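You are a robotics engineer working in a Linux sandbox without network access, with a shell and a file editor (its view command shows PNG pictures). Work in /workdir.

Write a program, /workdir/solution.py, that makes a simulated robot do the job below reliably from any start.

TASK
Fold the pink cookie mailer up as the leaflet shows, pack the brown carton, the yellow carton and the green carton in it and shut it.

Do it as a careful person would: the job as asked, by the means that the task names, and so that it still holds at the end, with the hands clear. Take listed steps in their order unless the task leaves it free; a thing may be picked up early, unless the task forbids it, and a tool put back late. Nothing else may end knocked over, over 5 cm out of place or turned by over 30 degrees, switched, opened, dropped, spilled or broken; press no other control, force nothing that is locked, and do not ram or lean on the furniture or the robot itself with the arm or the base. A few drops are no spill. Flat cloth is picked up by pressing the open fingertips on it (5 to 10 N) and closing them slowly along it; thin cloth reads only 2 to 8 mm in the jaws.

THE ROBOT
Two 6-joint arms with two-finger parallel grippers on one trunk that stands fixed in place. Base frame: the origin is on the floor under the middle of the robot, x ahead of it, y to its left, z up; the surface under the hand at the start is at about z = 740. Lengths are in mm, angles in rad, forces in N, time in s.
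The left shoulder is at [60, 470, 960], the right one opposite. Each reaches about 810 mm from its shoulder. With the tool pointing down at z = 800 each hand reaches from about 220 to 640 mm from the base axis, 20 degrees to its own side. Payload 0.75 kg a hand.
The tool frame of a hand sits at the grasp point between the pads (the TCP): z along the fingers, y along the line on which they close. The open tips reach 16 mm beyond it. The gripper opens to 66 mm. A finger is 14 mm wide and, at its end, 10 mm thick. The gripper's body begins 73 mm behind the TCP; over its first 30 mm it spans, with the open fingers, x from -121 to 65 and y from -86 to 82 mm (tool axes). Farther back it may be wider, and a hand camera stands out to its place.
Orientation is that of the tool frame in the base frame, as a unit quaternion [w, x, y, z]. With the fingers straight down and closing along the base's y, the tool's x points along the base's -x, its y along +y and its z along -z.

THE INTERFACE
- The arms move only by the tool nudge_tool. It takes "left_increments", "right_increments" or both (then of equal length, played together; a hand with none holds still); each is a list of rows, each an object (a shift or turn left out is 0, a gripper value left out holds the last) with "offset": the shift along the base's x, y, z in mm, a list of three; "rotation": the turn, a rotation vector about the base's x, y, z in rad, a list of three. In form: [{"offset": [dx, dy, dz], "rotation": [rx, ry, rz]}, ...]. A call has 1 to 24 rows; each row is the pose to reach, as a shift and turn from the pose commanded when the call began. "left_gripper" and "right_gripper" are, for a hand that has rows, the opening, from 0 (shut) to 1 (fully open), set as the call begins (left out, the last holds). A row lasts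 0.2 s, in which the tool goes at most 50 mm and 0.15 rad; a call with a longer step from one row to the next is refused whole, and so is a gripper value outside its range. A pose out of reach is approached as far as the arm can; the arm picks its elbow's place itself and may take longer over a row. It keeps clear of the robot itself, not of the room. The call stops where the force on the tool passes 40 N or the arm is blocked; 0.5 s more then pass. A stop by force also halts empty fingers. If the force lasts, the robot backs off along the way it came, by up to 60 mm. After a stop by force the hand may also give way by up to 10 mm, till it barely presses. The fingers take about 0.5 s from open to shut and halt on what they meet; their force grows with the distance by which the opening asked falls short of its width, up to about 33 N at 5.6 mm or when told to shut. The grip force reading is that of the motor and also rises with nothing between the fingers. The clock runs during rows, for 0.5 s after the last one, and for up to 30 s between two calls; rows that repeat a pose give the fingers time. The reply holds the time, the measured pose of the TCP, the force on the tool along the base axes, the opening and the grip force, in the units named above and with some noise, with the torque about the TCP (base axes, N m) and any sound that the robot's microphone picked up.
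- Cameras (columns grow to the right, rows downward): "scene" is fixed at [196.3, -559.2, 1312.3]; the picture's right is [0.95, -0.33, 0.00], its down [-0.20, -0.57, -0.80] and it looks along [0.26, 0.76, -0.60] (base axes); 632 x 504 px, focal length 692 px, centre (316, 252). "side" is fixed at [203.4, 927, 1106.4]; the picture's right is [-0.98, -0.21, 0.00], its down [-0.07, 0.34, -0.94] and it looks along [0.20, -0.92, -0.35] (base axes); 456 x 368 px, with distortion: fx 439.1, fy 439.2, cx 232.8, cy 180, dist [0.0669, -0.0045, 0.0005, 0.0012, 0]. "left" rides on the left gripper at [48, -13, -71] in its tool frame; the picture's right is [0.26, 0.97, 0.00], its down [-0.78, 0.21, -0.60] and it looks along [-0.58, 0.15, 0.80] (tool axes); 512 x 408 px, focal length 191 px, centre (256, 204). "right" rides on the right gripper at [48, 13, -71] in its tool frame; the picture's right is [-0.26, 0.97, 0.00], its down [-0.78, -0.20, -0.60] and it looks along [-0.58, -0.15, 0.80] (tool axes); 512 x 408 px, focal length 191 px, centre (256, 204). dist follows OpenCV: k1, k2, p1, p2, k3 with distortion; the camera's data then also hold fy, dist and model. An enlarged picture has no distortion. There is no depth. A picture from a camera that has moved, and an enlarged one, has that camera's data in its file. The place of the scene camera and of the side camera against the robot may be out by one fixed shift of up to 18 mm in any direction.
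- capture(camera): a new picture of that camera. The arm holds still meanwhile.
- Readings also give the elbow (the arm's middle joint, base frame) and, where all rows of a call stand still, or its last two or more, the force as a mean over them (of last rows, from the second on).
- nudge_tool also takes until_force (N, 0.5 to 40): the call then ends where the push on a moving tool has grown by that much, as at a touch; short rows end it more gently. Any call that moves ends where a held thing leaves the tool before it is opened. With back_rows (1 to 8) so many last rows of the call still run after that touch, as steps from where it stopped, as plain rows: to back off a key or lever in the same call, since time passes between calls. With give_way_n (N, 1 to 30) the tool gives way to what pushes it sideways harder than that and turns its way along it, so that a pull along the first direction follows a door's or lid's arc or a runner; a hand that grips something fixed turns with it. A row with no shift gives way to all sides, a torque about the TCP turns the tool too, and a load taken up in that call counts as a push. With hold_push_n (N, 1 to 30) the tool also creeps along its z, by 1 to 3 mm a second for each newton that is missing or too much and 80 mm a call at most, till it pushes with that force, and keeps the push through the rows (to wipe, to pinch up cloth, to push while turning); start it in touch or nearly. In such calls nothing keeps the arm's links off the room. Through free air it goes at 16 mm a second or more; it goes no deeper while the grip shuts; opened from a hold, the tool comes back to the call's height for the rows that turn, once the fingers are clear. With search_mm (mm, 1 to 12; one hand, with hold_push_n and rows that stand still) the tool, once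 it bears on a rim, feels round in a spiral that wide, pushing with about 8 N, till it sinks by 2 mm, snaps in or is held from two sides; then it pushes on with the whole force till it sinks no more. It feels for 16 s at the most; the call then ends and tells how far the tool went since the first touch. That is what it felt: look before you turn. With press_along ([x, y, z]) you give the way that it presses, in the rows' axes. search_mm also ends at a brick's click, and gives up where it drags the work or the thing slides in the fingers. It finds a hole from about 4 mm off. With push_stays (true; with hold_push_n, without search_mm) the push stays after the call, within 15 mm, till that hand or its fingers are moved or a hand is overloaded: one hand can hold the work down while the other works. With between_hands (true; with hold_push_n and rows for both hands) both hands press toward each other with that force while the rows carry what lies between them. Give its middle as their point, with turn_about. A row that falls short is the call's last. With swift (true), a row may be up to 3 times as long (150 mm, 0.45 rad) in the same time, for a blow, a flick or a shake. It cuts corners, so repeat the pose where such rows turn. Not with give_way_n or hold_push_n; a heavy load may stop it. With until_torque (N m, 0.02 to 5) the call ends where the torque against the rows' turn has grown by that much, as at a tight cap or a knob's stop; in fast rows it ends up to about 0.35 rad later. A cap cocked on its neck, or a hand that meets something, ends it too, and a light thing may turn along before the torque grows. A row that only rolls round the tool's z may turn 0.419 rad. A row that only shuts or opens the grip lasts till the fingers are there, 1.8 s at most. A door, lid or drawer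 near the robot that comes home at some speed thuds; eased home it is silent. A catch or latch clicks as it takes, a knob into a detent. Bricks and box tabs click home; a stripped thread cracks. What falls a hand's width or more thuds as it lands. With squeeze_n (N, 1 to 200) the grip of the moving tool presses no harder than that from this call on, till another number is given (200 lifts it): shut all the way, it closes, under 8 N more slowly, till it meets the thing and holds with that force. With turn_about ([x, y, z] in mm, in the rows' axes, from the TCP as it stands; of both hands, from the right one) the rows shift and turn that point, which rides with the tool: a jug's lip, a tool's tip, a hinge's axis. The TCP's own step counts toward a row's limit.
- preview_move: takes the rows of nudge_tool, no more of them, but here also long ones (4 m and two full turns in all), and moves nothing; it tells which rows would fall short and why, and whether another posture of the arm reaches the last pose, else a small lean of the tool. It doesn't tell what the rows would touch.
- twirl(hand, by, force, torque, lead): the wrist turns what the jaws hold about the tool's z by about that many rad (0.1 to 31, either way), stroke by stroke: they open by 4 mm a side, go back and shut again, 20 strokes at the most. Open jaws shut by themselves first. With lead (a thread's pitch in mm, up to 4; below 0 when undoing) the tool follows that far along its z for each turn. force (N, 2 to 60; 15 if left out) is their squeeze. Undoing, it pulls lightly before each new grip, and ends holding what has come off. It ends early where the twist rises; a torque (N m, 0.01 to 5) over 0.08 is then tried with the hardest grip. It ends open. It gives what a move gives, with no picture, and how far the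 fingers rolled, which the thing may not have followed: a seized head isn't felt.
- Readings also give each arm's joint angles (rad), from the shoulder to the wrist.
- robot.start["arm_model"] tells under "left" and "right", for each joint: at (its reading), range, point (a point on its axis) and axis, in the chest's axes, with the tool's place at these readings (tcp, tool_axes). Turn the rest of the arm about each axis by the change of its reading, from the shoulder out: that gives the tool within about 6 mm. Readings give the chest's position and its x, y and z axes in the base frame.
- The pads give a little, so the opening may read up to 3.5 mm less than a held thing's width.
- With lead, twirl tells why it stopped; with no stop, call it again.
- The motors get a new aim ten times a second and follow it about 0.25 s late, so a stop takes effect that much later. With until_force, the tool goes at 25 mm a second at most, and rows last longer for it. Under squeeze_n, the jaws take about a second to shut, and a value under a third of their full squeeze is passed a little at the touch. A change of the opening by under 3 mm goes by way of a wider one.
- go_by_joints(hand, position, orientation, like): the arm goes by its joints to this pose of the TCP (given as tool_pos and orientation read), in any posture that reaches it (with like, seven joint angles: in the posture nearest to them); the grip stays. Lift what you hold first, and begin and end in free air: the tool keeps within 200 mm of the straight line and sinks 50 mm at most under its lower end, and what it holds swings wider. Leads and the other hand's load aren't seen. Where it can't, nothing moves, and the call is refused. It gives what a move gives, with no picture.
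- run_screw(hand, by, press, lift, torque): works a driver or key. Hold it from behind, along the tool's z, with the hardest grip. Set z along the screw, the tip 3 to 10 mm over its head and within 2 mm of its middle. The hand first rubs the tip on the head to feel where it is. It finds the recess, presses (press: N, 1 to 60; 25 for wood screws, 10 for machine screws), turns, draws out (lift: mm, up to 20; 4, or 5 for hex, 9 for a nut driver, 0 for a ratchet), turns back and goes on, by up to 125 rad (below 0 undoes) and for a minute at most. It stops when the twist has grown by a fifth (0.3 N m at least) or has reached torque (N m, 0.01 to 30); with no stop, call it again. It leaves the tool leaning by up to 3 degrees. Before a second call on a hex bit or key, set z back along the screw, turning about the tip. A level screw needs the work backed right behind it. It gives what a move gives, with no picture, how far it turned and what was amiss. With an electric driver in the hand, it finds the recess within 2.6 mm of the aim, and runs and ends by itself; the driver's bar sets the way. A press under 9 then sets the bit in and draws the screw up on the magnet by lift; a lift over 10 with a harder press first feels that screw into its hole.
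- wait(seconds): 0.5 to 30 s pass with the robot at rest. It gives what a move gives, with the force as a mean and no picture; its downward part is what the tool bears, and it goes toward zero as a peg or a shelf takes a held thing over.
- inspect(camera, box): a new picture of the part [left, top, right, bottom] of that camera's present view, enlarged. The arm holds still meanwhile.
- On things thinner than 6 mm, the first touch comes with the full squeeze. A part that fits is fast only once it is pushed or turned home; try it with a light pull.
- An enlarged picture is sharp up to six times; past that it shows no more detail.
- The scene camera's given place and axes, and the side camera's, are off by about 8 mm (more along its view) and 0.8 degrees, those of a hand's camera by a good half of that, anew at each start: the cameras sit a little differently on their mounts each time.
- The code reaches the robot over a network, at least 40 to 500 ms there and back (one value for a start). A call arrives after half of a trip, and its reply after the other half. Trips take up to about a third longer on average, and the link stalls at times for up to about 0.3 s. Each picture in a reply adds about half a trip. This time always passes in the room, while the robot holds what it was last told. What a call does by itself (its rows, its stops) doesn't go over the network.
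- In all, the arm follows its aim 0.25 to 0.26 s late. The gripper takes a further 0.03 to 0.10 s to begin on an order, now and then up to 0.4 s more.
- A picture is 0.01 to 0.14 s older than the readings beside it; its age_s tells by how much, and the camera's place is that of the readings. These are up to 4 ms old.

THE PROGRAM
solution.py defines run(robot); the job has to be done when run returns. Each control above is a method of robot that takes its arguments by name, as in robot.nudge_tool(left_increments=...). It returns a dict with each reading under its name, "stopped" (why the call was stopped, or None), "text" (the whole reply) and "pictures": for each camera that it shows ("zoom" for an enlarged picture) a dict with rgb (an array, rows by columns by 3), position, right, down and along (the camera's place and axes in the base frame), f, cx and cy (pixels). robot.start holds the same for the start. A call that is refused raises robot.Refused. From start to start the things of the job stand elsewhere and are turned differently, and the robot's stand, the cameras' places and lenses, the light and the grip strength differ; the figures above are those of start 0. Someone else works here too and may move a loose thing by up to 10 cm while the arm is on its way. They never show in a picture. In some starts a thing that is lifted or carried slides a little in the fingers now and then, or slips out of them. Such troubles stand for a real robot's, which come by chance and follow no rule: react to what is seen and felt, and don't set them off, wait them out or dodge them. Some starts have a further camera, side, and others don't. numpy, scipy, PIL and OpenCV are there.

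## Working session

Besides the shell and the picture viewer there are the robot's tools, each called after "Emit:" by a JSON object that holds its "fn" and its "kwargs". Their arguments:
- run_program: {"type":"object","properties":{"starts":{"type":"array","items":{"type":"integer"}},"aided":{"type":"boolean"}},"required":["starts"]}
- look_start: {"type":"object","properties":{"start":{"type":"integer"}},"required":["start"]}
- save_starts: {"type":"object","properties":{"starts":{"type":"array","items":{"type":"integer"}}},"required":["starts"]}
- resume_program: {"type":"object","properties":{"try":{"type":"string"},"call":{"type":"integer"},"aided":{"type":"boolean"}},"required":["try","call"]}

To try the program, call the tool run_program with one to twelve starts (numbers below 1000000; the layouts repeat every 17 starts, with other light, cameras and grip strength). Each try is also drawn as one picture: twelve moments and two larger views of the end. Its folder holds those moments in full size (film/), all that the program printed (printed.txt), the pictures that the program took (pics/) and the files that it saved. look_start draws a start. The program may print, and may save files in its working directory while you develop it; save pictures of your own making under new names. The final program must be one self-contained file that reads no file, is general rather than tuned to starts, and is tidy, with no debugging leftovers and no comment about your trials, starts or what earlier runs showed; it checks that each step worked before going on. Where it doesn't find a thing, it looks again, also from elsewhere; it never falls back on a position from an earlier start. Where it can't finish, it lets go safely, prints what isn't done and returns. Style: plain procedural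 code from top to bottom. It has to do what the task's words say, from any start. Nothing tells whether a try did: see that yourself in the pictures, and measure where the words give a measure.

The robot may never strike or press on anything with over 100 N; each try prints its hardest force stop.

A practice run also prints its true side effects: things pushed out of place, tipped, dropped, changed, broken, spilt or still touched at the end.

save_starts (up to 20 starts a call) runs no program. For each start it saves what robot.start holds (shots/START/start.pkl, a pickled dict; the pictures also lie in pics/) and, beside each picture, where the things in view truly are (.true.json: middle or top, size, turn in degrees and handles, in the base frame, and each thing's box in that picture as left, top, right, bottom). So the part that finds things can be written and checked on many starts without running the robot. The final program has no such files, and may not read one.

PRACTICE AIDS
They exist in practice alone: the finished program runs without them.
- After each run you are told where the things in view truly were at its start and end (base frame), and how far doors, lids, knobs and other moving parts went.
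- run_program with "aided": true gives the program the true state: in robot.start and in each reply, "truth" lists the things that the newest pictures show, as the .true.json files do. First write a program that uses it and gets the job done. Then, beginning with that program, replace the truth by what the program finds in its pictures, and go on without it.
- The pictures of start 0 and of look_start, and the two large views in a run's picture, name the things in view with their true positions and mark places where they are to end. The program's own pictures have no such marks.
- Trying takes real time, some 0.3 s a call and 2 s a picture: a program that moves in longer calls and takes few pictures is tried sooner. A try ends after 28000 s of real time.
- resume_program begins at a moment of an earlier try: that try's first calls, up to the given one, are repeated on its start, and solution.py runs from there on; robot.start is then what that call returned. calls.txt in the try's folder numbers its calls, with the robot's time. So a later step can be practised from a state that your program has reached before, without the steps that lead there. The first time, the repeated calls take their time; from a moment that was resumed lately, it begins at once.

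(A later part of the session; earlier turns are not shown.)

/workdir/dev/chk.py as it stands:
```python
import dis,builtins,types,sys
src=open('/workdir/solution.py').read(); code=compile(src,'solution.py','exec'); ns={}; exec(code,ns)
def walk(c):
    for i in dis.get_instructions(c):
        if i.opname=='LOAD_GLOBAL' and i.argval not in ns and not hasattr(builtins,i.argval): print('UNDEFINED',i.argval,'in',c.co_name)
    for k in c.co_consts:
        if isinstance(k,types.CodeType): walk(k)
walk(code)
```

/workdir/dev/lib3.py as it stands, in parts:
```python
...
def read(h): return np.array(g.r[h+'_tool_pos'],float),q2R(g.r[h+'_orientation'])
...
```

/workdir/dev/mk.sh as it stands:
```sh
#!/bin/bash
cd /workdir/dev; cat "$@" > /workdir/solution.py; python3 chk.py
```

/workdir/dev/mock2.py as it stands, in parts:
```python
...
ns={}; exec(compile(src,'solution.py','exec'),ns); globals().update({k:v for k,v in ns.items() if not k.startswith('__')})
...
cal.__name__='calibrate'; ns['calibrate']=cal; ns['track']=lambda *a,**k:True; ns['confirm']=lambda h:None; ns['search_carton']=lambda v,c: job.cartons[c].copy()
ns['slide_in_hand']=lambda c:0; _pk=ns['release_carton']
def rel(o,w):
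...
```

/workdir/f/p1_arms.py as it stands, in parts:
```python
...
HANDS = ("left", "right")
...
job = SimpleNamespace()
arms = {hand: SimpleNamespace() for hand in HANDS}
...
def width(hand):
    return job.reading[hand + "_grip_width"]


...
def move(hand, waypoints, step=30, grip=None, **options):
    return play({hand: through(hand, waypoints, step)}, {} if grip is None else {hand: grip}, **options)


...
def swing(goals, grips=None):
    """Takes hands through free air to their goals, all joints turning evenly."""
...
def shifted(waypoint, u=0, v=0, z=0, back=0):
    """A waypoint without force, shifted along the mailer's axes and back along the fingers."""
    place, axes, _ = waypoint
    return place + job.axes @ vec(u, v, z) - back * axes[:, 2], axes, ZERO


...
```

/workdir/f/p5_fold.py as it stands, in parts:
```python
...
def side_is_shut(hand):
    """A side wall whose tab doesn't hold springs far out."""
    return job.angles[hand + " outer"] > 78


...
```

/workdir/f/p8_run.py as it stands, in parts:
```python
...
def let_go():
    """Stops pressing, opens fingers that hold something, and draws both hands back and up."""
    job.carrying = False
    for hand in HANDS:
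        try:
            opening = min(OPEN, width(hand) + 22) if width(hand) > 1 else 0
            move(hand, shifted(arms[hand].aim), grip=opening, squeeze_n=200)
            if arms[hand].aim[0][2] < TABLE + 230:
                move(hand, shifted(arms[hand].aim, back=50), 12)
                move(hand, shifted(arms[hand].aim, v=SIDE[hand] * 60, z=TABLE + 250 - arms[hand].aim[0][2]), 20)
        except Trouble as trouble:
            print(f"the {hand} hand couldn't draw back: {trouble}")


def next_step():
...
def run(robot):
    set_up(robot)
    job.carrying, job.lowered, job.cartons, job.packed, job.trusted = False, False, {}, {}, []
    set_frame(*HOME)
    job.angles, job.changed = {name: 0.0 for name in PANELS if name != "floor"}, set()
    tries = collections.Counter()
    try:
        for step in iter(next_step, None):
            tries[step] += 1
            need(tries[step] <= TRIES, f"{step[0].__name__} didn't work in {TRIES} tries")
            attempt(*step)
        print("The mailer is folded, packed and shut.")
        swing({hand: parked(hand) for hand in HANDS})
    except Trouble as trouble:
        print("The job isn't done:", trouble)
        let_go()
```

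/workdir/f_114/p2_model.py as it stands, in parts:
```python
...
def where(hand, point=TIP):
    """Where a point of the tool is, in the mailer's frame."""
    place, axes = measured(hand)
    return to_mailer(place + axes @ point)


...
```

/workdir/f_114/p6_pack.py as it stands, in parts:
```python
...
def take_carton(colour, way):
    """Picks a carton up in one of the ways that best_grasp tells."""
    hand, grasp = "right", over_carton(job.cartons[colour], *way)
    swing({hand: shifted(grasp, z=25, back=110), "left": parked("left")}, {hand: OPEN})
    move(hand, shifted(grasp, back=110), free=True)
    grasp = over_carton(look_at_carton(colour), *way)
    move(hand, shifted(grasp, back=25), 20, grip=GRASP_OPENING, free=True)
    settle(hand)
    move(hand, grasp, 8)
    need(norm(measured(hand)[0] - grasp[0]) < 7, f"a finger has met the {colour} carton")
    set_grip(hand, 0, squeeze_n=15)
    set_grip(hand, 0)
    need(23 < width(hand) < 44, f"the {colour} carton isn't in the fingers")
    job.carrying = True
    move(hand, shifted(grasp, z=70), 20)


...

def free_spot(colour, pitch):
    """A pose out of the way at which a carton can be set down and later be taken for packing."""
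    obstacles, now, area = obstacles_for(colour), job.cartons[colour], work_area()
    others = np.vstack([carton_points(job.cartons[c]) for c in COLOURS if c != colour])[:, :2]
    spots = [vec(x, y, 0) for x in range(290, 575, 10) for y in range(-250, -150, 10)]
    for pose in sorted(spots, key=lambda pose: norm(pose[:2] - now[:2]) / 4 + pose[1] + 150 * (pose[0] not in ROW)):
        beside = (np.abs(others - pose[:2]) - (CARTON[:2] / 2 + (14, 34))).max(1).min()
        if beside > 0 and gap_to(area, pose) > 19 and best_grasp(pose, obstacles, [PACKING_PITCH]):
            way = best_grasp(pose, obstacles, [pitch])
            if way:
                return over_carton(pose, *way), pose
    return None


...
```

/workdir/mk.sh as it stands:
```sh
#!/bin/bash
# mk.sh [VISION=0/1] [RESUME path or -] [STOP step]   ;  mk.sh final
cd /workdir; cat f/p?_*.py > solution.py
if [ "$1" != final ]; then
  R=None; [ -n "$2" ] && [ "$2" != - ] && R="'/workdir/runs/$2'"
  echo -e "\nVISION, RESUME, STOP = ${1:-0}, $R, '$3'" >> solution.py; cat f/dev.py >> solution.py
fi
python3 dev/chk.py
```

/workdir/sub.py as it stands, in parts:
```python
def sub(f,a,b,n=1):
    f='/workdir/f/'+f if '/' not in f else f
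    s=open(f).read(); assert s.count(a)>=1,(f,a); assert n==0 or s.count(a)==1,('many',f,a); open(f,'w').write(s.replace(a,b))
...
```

```bash
cd /workdir; python3 - <<'E'
from sub import *
s=open('dev/mock2.py').read()
s=s.replace("ns['slide_in_hand']=lambda c:0;","ns['prepared']=lambda v:v; FM=[0]\ndef fm(v,b):\n    FM[0]+=1; x=ns['shape_now'](); x[ns['NAMES'].index('back')+2]=80 if FM[0]<3 else 88; return x\nns['fit_mailer']=fm\nns['slide_in_hand']=lambda c:0;")
open('dev/mock2.py','w').write(s)
sub('p6_pack.py','''    job.carrying = True
''','''    job.carrying = grasp
''')
sub('p6_pack.py','''    job.carrying = False
''','''    job.carrying = None
''')
sub('p6_pack.py','''def free_spot(colour, pitch):''','''def put_back():
    """Sets the held carton down where it was picked up."""
    hand, grasp = "right", job.carrying
    _, v, z = where(hand)
    raised = shifted(arms[hand].aim, z=max(0, 100 - z))
    move(hand, [raised, shifted(raised, v=min(0, -280 - v) * side_is_shut("right"))], 20)
    swing({hand: shifted(grasp, z=85)})
    move(hand, shifted(grasp, z=1), 8)


def free_spot(colour, pitch):''')
sub('p8_run.py','''    job.carrying = False
    for hand in HANDS:
        try:
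''','''    for hand in HANDS:
        try:
            if hand == "right" and job.carrying and width(hand) > 23:
                put_back()
''')
sub('p8_run.py','''            print(f"the {hand} hand couldn't draw back: {trouble}")
''','''            print(f"the {hand} hand couldn't draw back: {trouble}")
    job.carrying = None
''')
sub('p8_run.py','''job.trusted = False, False, {}, {}, []''','''job.trusted = None, False, {}, {}, []''')
E
FROM=shut_side python3 dev/mock2.py 8 pack 2>&1 | cut -c1-170; cat f/p7_shut.py
```

```text
0 calibrate () 
12 set_aside ('green', 'brown', 'yellow') 
50 set_aside ('brown', 'yellow') 
83 set_aside ('yellow',) 
123 slide_blank () {'brown': [380.0, -250.0, 0.0], 'yellow': [470.0, -250.0, 0.0], 'green': [560.0, -250.0, 0.0]}
152 raise_front_and_back () 
266 crease_front () 
298 fold_ears ('left',) 
349 fold_ears ('right',) 
401 shut_side ('left',) 
   REACH right_back_wall:1726<hold_back_wall:1741 right 7 19 [0.56, 0.81, 1.8, 2.04, 1.09, -3.0]
531 shut_side ('right',) 
   fr pinch_front:1444<shut_side:1831 l:finger-Ltop 2@5/6 l:finger-Linner 2@5/6
      roll_side:1763<shut_side:1839 l:cam-r:rail 11@11/15 l:cam-r:plate 11@13/15
      click_side:1795<shut_side:1840 l:cam-r:plate 15@0/3
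652 pack ('brown',) 
mock time 652 s, calls 297, pics 6


# ---------------------------------------------------------------- tuck flap, wings and lid

def hold_side(hand, place):
    """Grips a finished side wall and brings the mailer to a place by it."""
    def grasp():
        return spot((-24, SIDE[hand] * 89.7, 38), tool_axes(hand, -8, 0, -180))

    swing({hand: shifted(grasp(), u=-10, v=SIDE[hand] * 70, z=20, back=70)}, {hand: 36})
    move(hand, shifted(grasp(), back=70), free=True)
    confirm(hand)
    move(hand, shifted(grasp(), back=30), 15, free=True)
    settle(hand)
    move(hand, grasp(), 8, free=True)
    move(hand, pressing(grasp(), 8), grip=0)
    need(5 < width(hand) < 12, "the side wall isn't in the fingers")
    if distance_from(place) > 8:
        carry(hand, place, grasp)
        move(hand, pressing(grasp(), 8))
    look([OTHER[hand]])


def free_side(hand):
    move(hand, shifted(arms[hand].aim), grip=34)
    move(hand, shifted(arms[hand].aim, back=80), 15, free=True)
    move(hand, shifted(arms[hand].aim, v=SIDE[hand] * 70, z=40), free=True)


def lid_frame(back, lid):
    """The middle of the lid's crease, and axes with x out of the lid's outer face and z along the lid."""
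    return vec(51.4 + 58 * cos(back), 0, CARD / 2 + 58 * sin(back)), ry(90 - back - lid)


def fold_tuck(hand):
    """Pinches the tuck flap from the side and bends it so that it rests at a good half of square."""
    back, lid, start, top = job.angles["back"], job.angles["lid"], job.angles["tuck"], 102

    def pinch(angle):
        crease, axes = lid_frame(back - (angle - start) / 25, lid - (angle - start) / 12)
        flap = axes @ ry(-angle)
        target = crease + axes @ vec(0, 0, 99.4) + flap @ vec(0, SIDE[hand] * 56, 31)
        return spot(target, flap @ tool_axes(hand, 0, 80, 90))

    swing({hand: shifted(pinch(start), v=SIDE[hand] * 70)}, {hand: 50})
    move(hand, pinch(start), 12, free=True)
    settle(hand)
    set_grip(hand, 0)
    need(holds_card(hand), "the tuck flap isn't in the fingers")
    move(hand, [pinch(angle) for angle in np.linspace(start, top, 9)], 10)
    dwell(3)
    move(hand, [pinch(angle) for angle in np.linspace(top, 0.56 * top, 5)], 12)
    set_grip(hand, 30)
    move(hand, shifted(arms[hand].aim, v=SIDE[hand] * 70), 14, free=True)
    expect({"tuck": 54})


def fold_wing(hand):
    """Sweeps a wing round with one finger and pinches it nearly flat against the lid."""
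    crease, lid = lid_frame(job.angles["back"], job.angles["lid"])
    axes, gap = lid @ tool_axes(hand, 0, 62, 90), 10

    def pad(ahead, v, opening=OPEN):
        point = vec(0, -np.sign(axes[0, 1]) * opening / 2, 14)
        return spot(crease + lid @ vec(-ahead, SIDE[hand] * v, 42), axes, point)

    pinched = pad(gap, 52, gap + 1.5)
    swing({hand: shifted(pad(-10, 185), z=90)}, {hand: OPEN})
    move(hand, [pad(-22, 160), pad(-22, 114)], 18, free=True)
    move(hand, [pad(10, 112), pad(25, 103), pad(33, 90), pad(32, 74), pad(23, 54)], 7)
    move(hand, line(pad(23, 54), pinched, count=3), 50, grip=gap + 1.5)
    dwell(3)
    move(hand, line(pinched, pad(33, 60), count=3), 50, grip=OPEN)
    move(hand, [pad(33, 90), pad(30, 170)], 12)
    expect({hand + " wing": 95})


def tuck_is_folded():
    return job.angles["tuck"] > 42


def wing_is_folded(hand):
    return job.angles[hand + " wing"] > 89


def fold_flaps(hand):
    hold_side(OTHER[hand], HOME if hand == "left" else CLOSING_PLACE)
    if not tuck_is_folded():
        fold_tuck(hand)
        look([hand])
    if not wing_is_folded(hand):
        fold_wing(hand)
    free_side(OTHER[hand])


def lid_slope():
    """The lid's angle over the open top: 0 when shut."""
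    return 180 - job.angles["back"] - job.angles["lid"]


def on_lid(slope, back, along):
    """A point of the lid's middle line, and the lid's outward normal."""
    crease = vec(51.4 + 58 * cos(back), 0, 59.3)
    return crease + along * vec(-cos(slope), 0, sin(slope)), vec(sin(slope), 0, cos(slope))


def before_front(hand, gap=0):
    return spot((-63 - gap, SIDE[hand] * 12, 34), rz(SIDE[hand] * 18) @ tool_axes(hand, 0, 62, -90))


def lower_lid():
    """Creases the lid till it stands half open by itself; the left hand keeps the box from sliding."""
    hand, other, low = "right", "left", 33
    start, back = lid_slope(), job.angles["back"]
    axes = rz(22) @ tool_axes(hand, 0, 54, -90)

    def finger(slope, gap=0):
        point, normal = on_lid(slope, np.interp(slope, (60, max(start, 61)), (90, back)), 78)
        push = 0 if gap else np.interp(slope, (30, 95), (2, 0))
        return spot(point + normal * (CARD / 2 + gap), axes, tip_corner(axes, vec(-1, 0, -1)), -normal * push)

    swing({other: shifted(before_front(other, 8), v=110, z=70), hand: shifted(finger(start, 14), v=-120, z=40)},
          {hand: 0, other: 0})
    move(other, before_front(other, 8), free=True)
    confirm(hand)
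    move(other, before_front(other), 8, free=True)
    move(hand, finger(start, 14), 25, free=True)
    move(hand, [finger(slope) for slope in np.linspace(start, low, 9)], 7)
    move(hand, [finger(45), finger(60), finger(80, 14), shifted(finger(80, 14), v=-120, z=40)], 14)
    move(other, [before_front(other, 8), shifted(before_front(other, 8), v=110, z=70)], free=True)
    expect({"lid": 26, "back": 87})
    job.lowered = True


def tuck_is_in():
    """With the tuck flap outside, the lid springs far up."""
    return lid_slope() < 20 or lid_slope() < 33 and job.angles["tuck"] > 80


def expect_lid_at(point):
    """Expects the lid to stay as far down as a finger has pressed it."""
    slope = np.clip(math.degrees(math.atan2(point[2] - 62, 51.4 - point[0])), 0, 30)
    expect({"back": 90, "lid": 90 - slope, "tuck": 88 + 0.7 * slope})


def lead_tuck_in():
    """A left finger bends the tuck flap and draws it behind the front wall; the right hand pushes the lid home."""
    hand, other, lever = "left", "right", 33
    start, bend, back = lid_slope(), job.angles["tuck"], job.angles["back"]
    axes, rear_axes = rz(22) @ tool_axes(hand, 0, 63, -90), rz(26) @ tool_axes(other, 0, 53, -90)
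    corner, rear_corner = tip_corner(axes, vec(1, 0, -1)), tip_corner(rear_axes, vec(-1, 0, -1))

    def finger(slope, tuck, gap=0):
        crease, _ = on_lid(slope, np.interp(tuck, (bend, bend + 35), (back, 88)), 99.4)
        along, normal = vec(-cos(tuck - slope), 0, -sin(tuck - slope)), vec(-sin(tuck - slope), 0, cos(tuck - slope))
        push = np.clip(tuck - bend, 0, 0.42 * tuck) * 4.4 / lever
        return spot(crease + along * lever + normal * (CARD / 2 + gap), axes, corner, -normal * push)

    def rear(u, z, v=-18, press=0):
        return spot((u, v, z), rear_axes, rear_corner, -press * UP)

    swing({other: rear(60, 122, -158), hand: shifted(finger(start, bend, 18), v=90, z=40)}, {hand: 0, other: 0})
    move_both({other: [rear(80, 82), rear(80, 22)], hand: finger(start, bend, 18)}, 25, free=True)
    confirm(hand)
    move(other, rear(54.5, 22), 8, free=True)
    stop = rear(54.5, 22)
    settle(hand)
    move(hand, finger(start, bend), 6)
    for slope, tuck in (((start + 41) / 2, bend + 2), (41, bend + 5), (39, max(72, bend + 8)), (38, 88), (37, 101),
                        (29, 101), (21, 100)):
        brace = job.axes @ vec(-max(0, tuck - 60) / 8, 0, 0)
        play({hand: line(arms[hand].aim, finger(slope, tuck), 6), other: [(*stop[:2], brace)]})
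        given = where(other, rear_corner)[0] - 54.5
        if tuck > 70 and given > 0:
            set_frame(*to_base((given, 0, 0))[:2], job.yaw)

    before = where(hand)
    move(other, [stop, rear(74, 24)], 5)
    set_frame(*to_base((max(0, where(hand)[0] - before[0] - 3), 0, 0))[:2], job.yaw)
    move(other, [rear(74, 95), rear(-6, 104, -10)], 20)
    move(other, [rear(-6, 85, -10), rear(-6, 80, -10, 5), rear(-8, 70, -10, 8)], 4)
    away = spot((-67, 0, where(hand, corner)[2] + 4), axes, corner)
    move(hand, away, 8)
    move(other, [rear(-10, 62, -10, 9), rear(-10, 59, -10, 12)], 4)
    dwell(6)
    expect_lid_at(where(other, rear_corner))
    move(other, [rear(-10, 62, -10), rear(-10, 85, -10)], 5)
    move_both({other: rear(10, 130, -130), hand: shifted(away, v=60, z=90)}, 25)


def lid_is_shut():
    return lid_slope() < 5


def press_lid():
    hand = "left"
    axes = rz(22) @ tool_axes(hand, 0, 63, -90)
    corner = tip_corner(axes, vec(1, 0, -1))

    def finger(z, press=0):
        return spot((-24, 0, z), axes, corner, -press * UP)

    above = 75 + 76 * math.tan(math.radians(np.clip(lid_slope(), 0, 40)))
    swing({hand: shifted(finger(above + 30), v=60)}, {hand: 0})
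    move(hand, finger(above), free=True)
    confirm(hand)
    move(hand, [finger(75, 3), finger(60, 4)], 5)
    move(hand, finger(58, 9), 5)
    dwell(10)
    expect_lid_at(where(hand, corner))
    move(hand, [finger(68), finger(100)], 5)
    move(hand, shifted(finger(140), v=90), free=True)
```

```bash
cd /workdir; ./mk.sh 1
```

```text
(no output)
```

Emit:
{"fn": "run_program", "kwargs": {"starts": [22,44,32,103,50,47,43,42], "aided": true}}

```text
start 22: the program ran to its end; ended at 1110 s after 635 calls; force stops 0; side effects: none; picture: runs/115_start22/film.png
truly, at the start (base frame, mm): pink cookie mailer middle [363.0, 147.0, 741.0], turned -102.0 degrees; brown carton middle [431.0, -146.0, 754.0], turned -90.0 degrees; pink cookie mailer inside top [367.0, 147.0, 743.0], turned -102.0 degrees; yellow carton middle [532.0, -99.0, 754.0], turned -154.0 degrees; green carton middle [478.0, -259.0, 754.0], turned -8.0 degrees; pink cookie mailer front wall middle [285.0, 165.0, 741.0], turned to 0.0 degrees (shut 90.0, open 0.0); pink cookie mailer right front ear middle [262.0, 55.0, 741.0], turned to -0.0 degrees (shut 90.0, open 0.0); pink cookie mailer right outer wall middle [337.0, 28.0, 741.0], turned to -0.0 degrees (shut 90.0, open 0.0); pink cookie mailer back wall middle [442.0, 130.0, 741.0], turned to -0.0 degrees (shut 90.0, open 0.0); pink cookie mailer right inner wall middle [323.0, -35.0, 741.0], turned to -0.0 degrees (shut 90.0, open 0.0); pink cookie mailer left front ear middle [310.0, 274.0, 741.0], turned to -0.0 degrees (shut 90.0, open 0.0); pink cookie mailer right wall top middle [330.0, -4.0, 741.0], turned to -0.0 degrees (shut 90.0, open 0.0); pink cookie mailer left outer wall middle [389.0, 267.0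, 741.0], turned to -0.0 degrees (shut 90.0, open 0.0); pink cookie mailer right back ear middle [416.0, 21.0, 741.0], turned to 0.0 degrees (shut 90.0, open 0.0); pink cookie mailer left back ear middle [464.0, 240.0, 741.0], turned to 0.0 degrees (shut 90.0, open 0.0); pink cookie mailer left wall top middle [396.0, 299.0, 741.0], turned to -0.0 degrees (shut 90.0, open 0.0)
truly, at the end (base frame, mm): pink cookie mailer middle [394.0, 2.0, 741.0], turned -98.0 degrees; yellow carton middle [401.0, 2.0, 757.0], turned 82.0 degrees; orange star disc middle [318.0, -436.0, 760.0], turned -90.0 degrees; yellow flower disc middle [238.0, -436.0, 760.0], turned -90.0 degrees; blue clover disc middle [398.0, -436.0, 760.0], turned -90.0 degrees; wooden disc rest middle [318.0, -436.0, 749.0], turned -90.0 degrees; clear press barrel middle [448.0, -516.0, 787.0], turned -90.0 degrees; red press knob middle [493.0, -436.0, 754.0], turned -90.0 degrees; pink cookie mailer right wall top middle [381.0, -87.0, 800.0], turned to 90.2 degrees (shut 90.0, open 0.0); pink cookie mailer left wall top middle [406.0, 92.0, 800.0], turned to 86.8 degrees (shut 90.0, open 0.0); press foot ring middle [278.0, -561.0, 752.0], turned -90.0 degrees; pink cookie mailer left front ear middle [376.0, 96.0, 770.0], turned to 89.4 degrees (shut 90.0, open 0.0); pink cookie mailer right outer wall middle [381.0, -90.0, 771.0], turned to 89.5 degrees (shut 90.0, open 0.0); pink cookie mailer right front ear middle [351.0, -83.0, 770.0], turned to 89.4 degrees (shut 90.0, open 0.0); pink cookie mailer left outer wall middle [406.0, 95.0, 771.0], turned to 89.5 degrees (shut 90.0, open 0.0); pink cookie mailer right inner wall middle [382.0, -83.0, 771.0], turned to 89.1 degrees (shut 90.0, open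 0.0)
truly, parts that move: pink cookie mailer front wall turns from 90 (shut) to 0 (open) degrees: 0 at the start, -13.8 to 141 on the way, 87.5 at the end; pink cookie mailer right front ear turns from 90 (shut) to 0 (open) degrees: -0 at the start, -9.5 to 153.8 on the way, 89.4 at the end; pink cookie mailer right outer wall turns from 90 (shut) to 0 (open) degrees: -0 at the start, -2.1 to 90.4 on the way, 89.5 at the end; pink cookie mailer back wall turns from 90 (shut) to 0 (open) degrees: -0 at the start, -0 to 92.7 on the way, 91.3 at the end; pink cookie mailer right inner wall turns from 90 (shut) to 0 (open) degrees: -0 at the start, -0 to 111.4 on the way, 89.1 at the end; pink cookie mailer left front ear turns from 90 (shut) to 0 (open) degrees: -0 at the start, -35.7 to 145.3 on the way, 89.4 at the end; pink cookie mailer right wall top turns from 90 (shut) to 0 (open) degrees: -0 at the start, -0.3 to 99.3 on the way, 90.2 at the end; pink cookie mailer left outer wall turns from 90 (shut) to 0 (open) degrees: -0 at the start, -0.8 to 90.5 on the way, 89.5 at the end
cal 49 97.4 [368.  148.2 -12.4] ['scene', 'side'] off [5.  1.2] -0.4
97 t180  [368 148 -12] > slide_blank
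116 t210  [333 137  21] > rfb
191 t359 front=38 back=71 [394  23   7] > crease_front
   209 track True lfe -1/-18
209 t403 front=84 [414  28  16] > fold_ears left
   220 track True lfe -1/-18
238 t464 back=77 lfe=85 lbe=82 rt=3 [377  19   0] > fold_ears right
268 t527 rfe=90 rbe=83 [377  19   0] > shut_side left
   289 righted seen b90 l-3 true b90 l-2 felt-true [-1.9 -2.9 -1.1] seen-true [-0.2  1.5  0.1]
    b90f?o90 click@click_side:1799
321 t606 back=91 lfe=90 lbe=90 lo=90 lt=89 li=89 [373  18   1] > shut_side right
shut_side: stopped in row 2 (right hand): the held thing left the tool; the commanded pose is now the measured one
   355 track True rt 35/54 ri 65/44
355 t664 front=91 rbe=86 ro=52 rt=35 ri=65 [377  23   2] > shut_side right
   366 track True ri 65/44
    click@click_side:1799
402 t733 back=88 ro=90 rt=90 ri=88 [377  20   0] > pack brown
   425 held [ 2.8 45.9 29. ] tilt 1 tip [ 1.3 46.3 31.8] w38.8 slide 0
441 t791 rbe=90 [378  22  -1] > pack yellow
   463 held [ 3.9  0.9 32. ] tilt 1 tip [ 3.3  1.1 35.1] w38.7 slide -5
479 t843  [377  22  -1] > pack green
   505 held [  3.8 -39.3  34. ] tilt 0 tip [  1.1 -39.4  35.3] w38.9 slide -1
515 t898 lt=82 [377  23  -1] > fold_flaps left
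556 t977 back=83 tuck=55 lw=98 lt=87 [377  21  -1] > fold_flaps right
585 t1027 lt=84 rw=96 [389   4  -7] > lower_lid
599 t1053 back=91 lid=24 lt=89 [388   0 -10] > lead_tuck_in
    65/113 66/105 66/105 87/92 88/92 91/88 91/88
The mailer is folded, packed and shut.
END 635 t1110 real 03:53+1825 pics 205 cpu 21 | front=88 back=92 lid=92 tuck=83 lfe=91 lbe=90 lw=95 lo=91 lt=91 li=90 rfe=90 rbe=90 rw=96 ro=91 rt=92 ri=90 [398.6   3.5  -7.8]

start 44: the program ran to its end; ended at 1205 s after 662 calls; force stops 0; side effects: none; picture: runs/115_start44/film.png
truly, at the start (base frame, mm): pink cookie mailer middle [285.0, 49.0, 741.0], turned -83.0 degrees; brown carton middle [432.0, -102.0, 754.0], turned -120.0 degrees; pink cookie mailer inside top [289.0, 49.0, 743.0], turned -83.0 degrees; yellow carton middle [346.0, -223.0, 754.0], turned -134.0 degrees; green carton middle [592.0, -113.0, 754.0], turned -162.0 degrees; pink cookie mailer back wall middle [365.0, 59.0, 741.0], turned to -0.0 degrees (shut 90.0, open 0.0); pink cookie mailer left back ear middle [350.0, 170.0, 741.0], turned to 0.0 degrees (shut 90.0, open 0.0); pink cookie mailer left outer wall middle [270.0, 171.0, 741.0], turned to -0.0 degrees (shut 90.0, open 0.0); pink cookie mailer lid middle [443.0, 69.0, 741.0], turned to -0.0 degrees (shut 90.0, open 0.0); pink cookie mailer right inner wall middle [308.0, -136.0, 741.0], turned to -0.0 degrees (shut 90.0, open 0.0); pink cookie mailer left lid wing middle [431.0, 171.0, 741.0], turned to 0.0 degrees (shut 90.0, open 0.0); pink cookie mailer left wall top middle [266.0, 203.0, 741.0], turned to -0.0 degrees (shut 90.0, open 0.0); pink cookie mailer right wall top middle [304.0, -105.0, 741.0], turned to -0.0 degrees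 (shut 90.0, open 0.0); pink cookie mailer front wall middle [205.0, 39.0, 741.0], turned to -0.0 degrees (shut 90.0, open 0.0); pink cookie mailer left inner wall middle [262.0, 234.0, 741.0], turned to -0.0 degrees (shut 90.0, open 0.0); pink cookie mailer left front ear middle [193.0, 151.0, 741.0], turned to -0.0 degrees (shut 90.0, open 0.0)
truly, at the end (base frame, mm): pink cookie mailer middle [387.0, 0.0, 741.0], turned -97.0 degrees; brown carton middle [394.0, 52.0, 757.0], turned 83.0 degrees; pink cookie mailer inside top [391.0, -1.0, 743.0], turned -97.0 degrees; yellow carton middle [394.0, 3.0, 757.0], turned 83.0 degrees; green carton middle [388.0, -39.0, 757.0], turned -97.0 degrees; yellow flower disc middle [288.0, -436.0, 760.0], turned -90.0 degrees; orange star disc middle [368.0, -436.0, 760.0], turned -90.0 degrees; wooden disc rest middle [368.0, -436.0, 749.0], turned -90.0 degrees; blue clover disc middle [448.0, -436.0, 760.0], turned -90.0 degrees; pink cookie mailer right wall top middle [375.0, -90.0, 800.0], turned to 88.7 degrees (shut 90.0, open 0.0); clear press barrel middle [498.0, -516.0, 787.0], turned -90.0 degrees; press foot ring middle [328.0, -561.0, 752.0], turned -90.0 degrees; pink cookie mailer left wall top middle [398.0, 89.0, 800.0], turned to 88.6 degrees (shut 90.0, open 0.0); pink cookie mailer right outer wall middle [374.0, -93.0, 771.0], turned to 89.5 degrees (shut 90.0, open 0.0); pink cookie mailer right front ear middle [343.0, -85.0, 771.0], turned to 89.4 degrees (shut 90.0, open 0.0); red press knob middle [543.0, -436.0, 754.0], turned -90.0 degrees
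truly, parts that move: pink cookie mailer back wall turns from 90 (shut) to 0 (open) degrees: -0 at the start, -0 to 92.7 on the way, 91.3 at the end; pink cookie mailer left back ear turns from 90 (shut) to 0 (open) degrees: 0 at the start, 0 to 142.2 on the way, 89.4 at the end; pink cookie mailer left outer wall turns from 90 (shut) to 0 (open) degrees: -0 at the start, -0.4 to 90.4 on the way, 89.5 at the end; pink cookie mailer lid turns from 90 (shut) to 0 (open) degrees: -0 at the start, -6.1 to 91.4 on the way, 91.3 at the end; pink cookie mailer right inner wall turns from 90 (shut) to 0 (open) degrees: -0 at the start, -0 to 110.6 on the way, 90.6 at the end; pink cookie mailer left lid wing turns from 90 (shut) to 0 (open) degrees: 0 at the start, 0 to 170.5 on the way, 96.8 at the end; pink cookie mailer left wall top turns from 90 (shut) to 0 (open) degrees: -0 at the start, -0 to 91.5 on the way, 88.6 at the end; pink cookie mailer right wall top turns from 90 (shut) to 0 (open) degrees: -0 at the start, -0.7 to 99.3 on the way, 88.7 at the end
cal 50 104.9 [292.6  48.6   7.2] ['scene', 'side'] off [ 7.6 -0.4] 0.2
set_aside: the yellow carton isn't in the fingers
113 t211  [293  49   7] > slide_blank
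132 t242  [326 122  23] > rfb
208 t397 front=37 back=71 [394  21   8] > crease_front
226 t442 front=86 lfe=-4 rfe=-7 [413  24  18] > fold_ears left
256 t508 back=75 lfe=84 lbe=83 rt=3 [378  22   0] > fold_ears right
287 t573 lt=4 rfe=97 rbe=89 [377  16  -1] > shut_side left
   308 righted seen b93 l-3 true b92 l-3 felt-true [-4.8 -0.9 -1.1] seen-true [-1.8 -1.2 -0.2]
    b90f?o90 click@click_side:1799
337 t651 back=89 lfe=90 lbe=91 lo=91 lt=90 li=88 [374  17   2] > shut_side right
   348 track True front 75/89
    click@click_side:1799
389 t736 front=89 rfe=91 ro=90 rt=93 ri=83 [383  19   0] > pack brown
   414 held [ 3.6 47.3 31. ] tilt 1 tip [ 0.3 48.6 30.6] w38.6 slide 0
431 t802 lt=95 [381  19   0] > pack yellow
   454 held [ 6.6  0.2 32. ] tilt 1 tip [ 1.4 -0.7 33.4] w38.8 slide -1
470 t861 lt=91 ri=87 [381  21   0] > pack green
498 t911 rt=89 [382  21   0] > pack green
   520 held [  7.3 -39.   36. ] tilt 0 tip [  5.2 -38.7  36.6] w38.6 slide -4
530 t953  [382  21   0] > fold_flaps left
   555 track True tuck 44/55
570 t1034 back=83 tuck=54 lw=99 [382  18  -1] > fold_flaps right
599 t1086 rw=97 rt=93 ri=83 [387   5  -7] > lower_lid
613 t1114 back=91 lid=25 ri=89 [388   2 -12] > lead_tuck_in
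    58/117 61/105 61/105 68/99 68/99 68/99 67/99
647 t1166 front=84 lid=66 tuck=99 rt=88 [390   3  -8] > press_lid
The mailer is folded, packed and shut.
END 662 t1205 real 03:53+1881 pics 216 cpu 26 | front=84 back=91 lid=92 tuck=83 lfe=90 lbe=90 lw=99 lo=90 lt=89 li=89 rfe=90 rbe=90 rw=100 ro=90 rt=97 ri=92 [392.    0.5  -7.4]

start 32: the program ran to its end; ended at 1050 s after 616 calls; force stops 0; side effects: none; picture: runs/115_start32/film.png
truly, at the start (base frame, mm): pink cookie mailer middle [301.0, 122.0, 741.0], turned -79.0 degrees; brown carton middle [436.0, -82.0, 754.0], turned 89.0 degrees; pink cookie mailer inside top [305.0, 123.0, 743.0], turned -79.0 degrees; yellow carton middle [402.0, -206.0, 754.0], turned 61.0 degrees; green carton middle [568.0, -25.0, 754.0], turned -26.0 degrees; pink cookie mailer left back ear middle [358.0, 247.0, 741.0], turned to 0.0 degrees (shut 90.0, open 0.0); pink cookie mailer back wall middle [380.0, 137.0, 741.0], turned to -0.0 degrees (shut 90.0, open 0.0); pink cookie mailer right inner wall middle [335.0, -61.0, 741.0], turned to -0.0 degrees (shut 90.0, open 0.0); pink cookie mailer left lid wing middle [439.0, 253.0, 741.0], turned to 0.0 degrees (shut 90.0, open 0.0); pink cookie mailer lid middle [457.0, 152.0, 741.0], turned to -0.0 degrees (shut 90.0, open 0.0); pink cookie mailer right wall top middle [329.0, -30.0, 741.0], turned to -0.0 degrees (shut 90.0, open 0.0); pink cookie mailer left outer wall middle [278.0, 243.0, 741.0], turned to -0.0 degrees (shut 90.0, open 0.0); pink cookie mailer right outer wall middle [323.0, 2.0, 741.0], turned to -0.0 degrees (shut 90.0, open 0.0); pink cookie mailer left wall top middle [272.0, 275.0, 741.0], turned to -0.0 degrees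 (shut 90.0, open 0.0); pink cookie mailer right front ear middle [244.0, -3.0, 741.0], turned to -0.0 degrees (shut 90.0, open 0.0); pink cookie mailer left inner wall middle [266.0, 305.0, 741.0], turned to -0.0 degrees (shut 90.0, open 0.0)
truly, at the end (base frame, mm): pink cookie mailer middle [389.0, -3.0, 741.0], turned -101.0 degrees; brown carton middle [405.0, 35.0, 757.0], turned -100.0 degrees; pink cookie mailer inside top [393.0, -4.0, 743.0], turned -101.0 degrees; yellow carton middle [394.0, -5.0, 757.0], turned -100.0 degrees; green carton middle [388.0, -46.0, 757.0], turned -100.0 degrees; yellow flower disc middle [288.0, -336.0, 760.0], turned -90.0 degrees; orange star disc middle [368.0, -336.0, 760.0], turned -90.0 degrees; wooden disc rest middle [368.0, -336.0, 749.0], turned -90.0 degrees; blue clover disc middle [448.0, -336.0, 760.0], turned -90.0 degrees; press foot ring middle [328.0, -461.0, 752.0], turned -90.0 degrees; clear press barrel middle [498.0, -416.0, 787.0], turned -90.0 degrees; pink cookie mailer right wall top middle [372.0, -92.0, 800.0], turned to 85.5 degrees (shut 90.0, open 0.0); pink cookie mailer left wall top middle [406.0, 85.0, 800.0], turned to 87.7 degrees (shut 90.0, open 0.0); red press knob middle [543.0, -336.0, 754.0], turned -90.0 degrees; pink cookie mailer left front ear middle [375.0, 91.0, 771.0], turned to 89.4 degrees (shut 90.0, open 0.0); press plunger middle [498.0, -501.0, 785.0], turned -90.0 degrees
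truly, parts that move: pink cookie mailer left back ear turns from 90 (shut) to 0 (open) degrees: 0 at the start, 0 to 150.7 on the way, 89.5 at the end; pink cookie mailer back wall turns from 90 (shut) to 0 (open) degrees: -0 at the start, -0 to 92.7 on the way, 91.3 at the end; pink cookie mailer right inner wall turns from 90 (shut) to 0 (open) degrees: -0 at the start, -0 to 110.5 on the way, 93.8 at the end; pink cookie mailer left lid wing turns from 90 (shut) to 0 (open) degrees: 0 at the start, 0 to 167.3 on the way, 95 at the end; pink cookie mailer lid turns from 90 (shut) to 0 (open) degrees: -0 at the start, -8 to 91.4 on the way, 91.4 at the end; pink cookie mailer right wall top turns from 90 (shut) to 0 (open) degrees: -0 at the start, -0.3 to 99.1 on the way, 85.5 at the end; pink cookie mailer left outer wall turns from 90 (shut) to 0 (open) degrees: -0 at the start, -0.8 to 90.5 on the way, 89.5 at the end; pink cookie mailer right outer wall turns from 90 (shut) to 0 (open) degrees: -0 at the start, -2.2 to 90.5 on the way, 89.5 at the end
cal 46 89.0 [307.8 124.6  11.2] ['scene', 'side'] off [6.8 2.6] 0.2
113 t210  [308 125  11] > slide_blank
132 t238  [319 135  24] > rfb
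206 t382 front=40 back=72 rw=3 [389  19   5] > crease_front
224 t424 front=84 lfe=-20 [406  24  14] > fold_ears left
253 t483 lfe=88 lbe=88 [377  20   0] > fold_ears right
282 t542 back=77 tuck=4 rfe=95 rbe=85 rt=3 [378  21   0] > shut_side left
   303 righted seen b92 l-3 true b91 l-4 felt-true [-1.6  0.6 -1.7] seen-true [ 1.3  1.3 -0.2]
    b88f?o90 click@click_side:1799
335 t618 back=89 lbe=91 lo=92 lt=91 li=84 [376  23   0] > shut_side right
    click@click_side:1798
387 t696 front=89 tuck=1 rfe=90 rbe=90 ro=90 rt=88 ri=89 [379  17  -2] > pack brown
   410 held [ 8.1 39.4 24. ] tilt 2 tip [ 6.2 39.8 26.2] w38.6 slide -3
426 t753  [378  22  -3] > pack yellow
   449 held [ 3.8 -0.1 33. ] tilt 1 tip [ 3.8  0.5 34.6] w38.9 slide -3
465 t807  [379  26  -3] > pack green
   487 held [  6.8 -41.9  35. ] tilt 1 tip [  6.3 -41.4  36.8] w38.9 slide -5
497 t847 ri=85 [379  25  -3] > fold_flaps left
540 t927 back=84 tuck=59 lw=96 li=88 rw=-0 ri=93 [374  18   0] > fold_flaps right
568 t973 li=83 rw=96 [387   0  -8] > lower_lid
582 t998 back=92 lid=24 li=88 ri=89 [388  -1 -12] > lead_tuck_in
    65/110 66/104 66/104 81/96 87/92 91/88 91/88
The mailer is folded, packed and shut.
END 616 t1050 real 03:53+1721 pics 198 cpu 22 | front=86 back=92 lid=90 tuck=85 lfe=90 lbe=90 lw=97 lo=91 lt=96 li=92 rfe=90 rbe=90 rw=97 ro=90 rt=90 ri=90 [395.4  -1.4 -10.4]

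start 103: the program ran to its end; ended at 1060 s after 649 calls; force stops 0; side effects: none; picture: runs/115_start103/film.png
truly, at the start (base frame, mm): pink cookie mailer middle [309.0, 154.0, 741.0], turned -75.0 degrees; brown carton middle [279.0, -114.0, 754.0], turned -33.0 degrees; pink cookie mailer inside top [312.0, 155.0, 743.0], turned -75.0 degrees; yellow carton middle [332.0, -209.0, 754.0], turned 101.0 degrees; green carton middle [393.0, -110.0, 754.0], turned -100.0 degrees; pink cookie mailer back wall middle [387.0, 174.0, 741.0], turned to -0.0 degrees (shut 90.0, open 0.0); pink cookie mailer front wall middle [231.0, 133.0, 741.0], turned to 0.0 degrees (shut 90.0, open 0.0); pink cookie mailer right outer wall middle [340.0, 35.0, 741.0], turned to -0.0 degrees (shut 90.0, open 0.0); pink cookie mailer right back ear middle [414.0, 65.0, 741.0], turned to 0.0 degrees (shut 90.0, open 0.0); pink cookie mailer left outer wall middle [277.0, 272.0, 741.0], turned to -0.0 degrees (shut 90.0, open 0.0); pink cookie mailer left back ear middle [357.0, 282.0, 741.0], turned to 0.0 degrees (shut 90.0, open 0.0); pink cookie mailer right front ear middle [261.0, 25.0, 741.0], turned to -0.0 degrees (shut 90.0, open 0.0); pink cookie mailer lid middle [463.0, 194.0, 741.0], turned to -0.0 degrees (shut 90.0, open 0.0); pink cookie mailer right wall top middle [348.0, 4.0, 741.0], turned to -0.0 degrees (shut 90.0, open 0.0); pink cookie mailer left front ear middle [204.0, 242.0, 741.0], turned to -0.0 degrees (shut 90.0, open 0.0); pink cookie mailer left wall top middle [269.0, 303.0, 741.0], turned to -0.0 degrees (shut 90.0, open 0.0)
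truly, at the end (base frame, mm): pink cookie mailer middle [397.0, -5.0, 741.0], turned -104.0 degrees; brown carton middle [408.0, 38.0, 757.0], turned 77.0 degrees; pink cookie mailer inside top [400.0, -6.0, 743.0], turned -104.0 degrees; green carton middle [391.0, -50.0, 757.0], turned 75.0 degrees; orange star disc middle [318.0, -386.0, 760.0], turned -90.0 degrees; blue clover disc middle [398.0, -386.0, 760.0], turned -90.0 degrees; yellow flower disc middle [238.0, -386.0, 760.0], turned -90.0 degrees; wooden disc rest middle [318.0, -386.0, 749.0], turned -90.0 degrees; clear press barrel middle [448.0, -466.0, 787.0], turned -90.0 degrees; red press knob middle [493.0, -386.0, 754.0], turned -90.0 degrees; press foot ring middle [278.0, -511.0, 752.0], turned -90.0 degrees; pink cookie mailer right wall top middle [374.0, -92.0, 800.0], turned to 86.5 degrees (shut 90.0, open 0.0); pink cookie mailer left wall top middle [419.0, 83.0, 800.0], turned to 89.1 degrees (shut 90.0, open 0.0); pink cookie mailer right outer wall middle [373.0, -95.0, 771.0], turned to 89.5 degrees (shut 90.0, open 0.0); press plunger middle [448.0, -551.0, 785.0], turned -90.0 degrees; pink cookie mailer left front ear middle [389.0, 90.0, 770.0], turned to 89.4 degrees (shut 90.0, open 0.0)
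truly, parts that move: pink cookie mailer back wall turns from 90 (shut) to 0 (open) degrees: -0 at the start, -0 to 92.7 on the way, 91.3 at the end; pink cookie mailer front wall turns from 90 (shut) to 0 (open) degrees: 0 at the start, -11.2 to 142.6 on the way, 86.6 at the end; pink cookie mailer right outer wall turns from 90 (shut) to 0 (open) degrees: -0 at the start, -2.2 to 90.4 on the way, 89.5 at the end; pink cookie mailer right back ear turns from 90 (shut) to 0 (open) degrees: 0 at the start, -3.4 to 139 on the way, 89.4 at the end; pink cookie mailer left outer wall turns from 90 (shut) to 0 (open) degrees: -0 at the start, -0 to 90.4 on the way, 89.5 at the end; pink cookie mailer left back ear turns from 90 (shut) to 0 (open) degrees: 0 at the start, 0 to 139.2 on the way, 89.5 at the end; pink cookie mailer right front ear turns from 90 (shut) to 0 (open) degrees: -0 at the start, -12.8 to 146.4 on the way, 89.4 at the end; pink cookie mailer lid turns from 90 (shut) to 0 (open) degrees: -0 at the start, -8.2 to 91.4 on the way, 91.3 at the end
cal 47 108.0 [308.9 154.3  15. ] ['scene', 'side'] off [-0.1  0.3] -0.0
set_aside: the yellow carton isn't in the fingers
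131 t231  [309 154  15] > slide_blank
150 t257  [318 135  24] > rfb
224 t398 front=39 back=71 [392  19   8] > crease_front
242 t439 front=85 lfe=-18 [409  24  16] > fold_ears left
271 t498 back=77 lfe=84 lbe=81 [379  19   0] > fold_ears right
301 t557 lt=3 rfe=86 rbe=81 [378  22   1] > shut_side left
   324 righted seen b92 l-3 true b90 l-4 felt-true [-1.   0.2 -1.5] seen-true [-0.4 -0.9 -0.3]
    b88f?o90 click@click_side:1798
356 t633 back=88 lfe=90 lbe=90 lo=90 lt=90 li=87 rt=3 [372  22   1] > shut_side right
    click@rock:1785
420 t720 front=89 rfe=90 rbe=90 ro=90 rt=88 ri=89 [380  19   0] > pack brown
   443 held [ 1.9 44.4 26. ] tilt 0 tip [ 0.1 45.7 29.3] w39.0 slide 0
459 t774 rt=83 [380  20  -1] > pack yellow
   481 held [ 4.  -0.8 35. ] tilt 1 tip [ 4.   0.7 35.6] w39.3 slide -3
497 t823 rt=88 [379  21  -1] > pack green
   520 held [  3.  -43.7  34. ] tilt 1 tip [  1.3 -41.7  36.1] w38.7 slide 0
530 t865  [380  22  -1] > fold_flaps left
569 t936 back=84 tuck=55 lw=98 [380  17  -2] > fold_flaps right
599 t982 rw=97 [387   3  -7] > lower_lid
613 t1007 back=92 lid=24 tuck=58 [389  -2 -14] > lead_tuck_in
   648 track True rt 99/86
    65/113 64/105 64/105 80/97 86/93 91/88 91/88
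The mailer is folded, packed and shut.
END 649 t1060 real 03:52+1758 pics 202 cpu 20 | front=87 back=92 lid=92 tuck=84 lfe=91 lbe=91 lw=97 lo=90 lt=97 li=91 rfe=90 rbe=90 rw=97 ro=91 rt=99 ri=89 [397.4  -3.4 -14.2]

start 50: the program ran to its end; ended at 1217 s after 659 calls; force stops 1, the hardest at 40 N; side effects: none; picture: runs/115_start50/film.png
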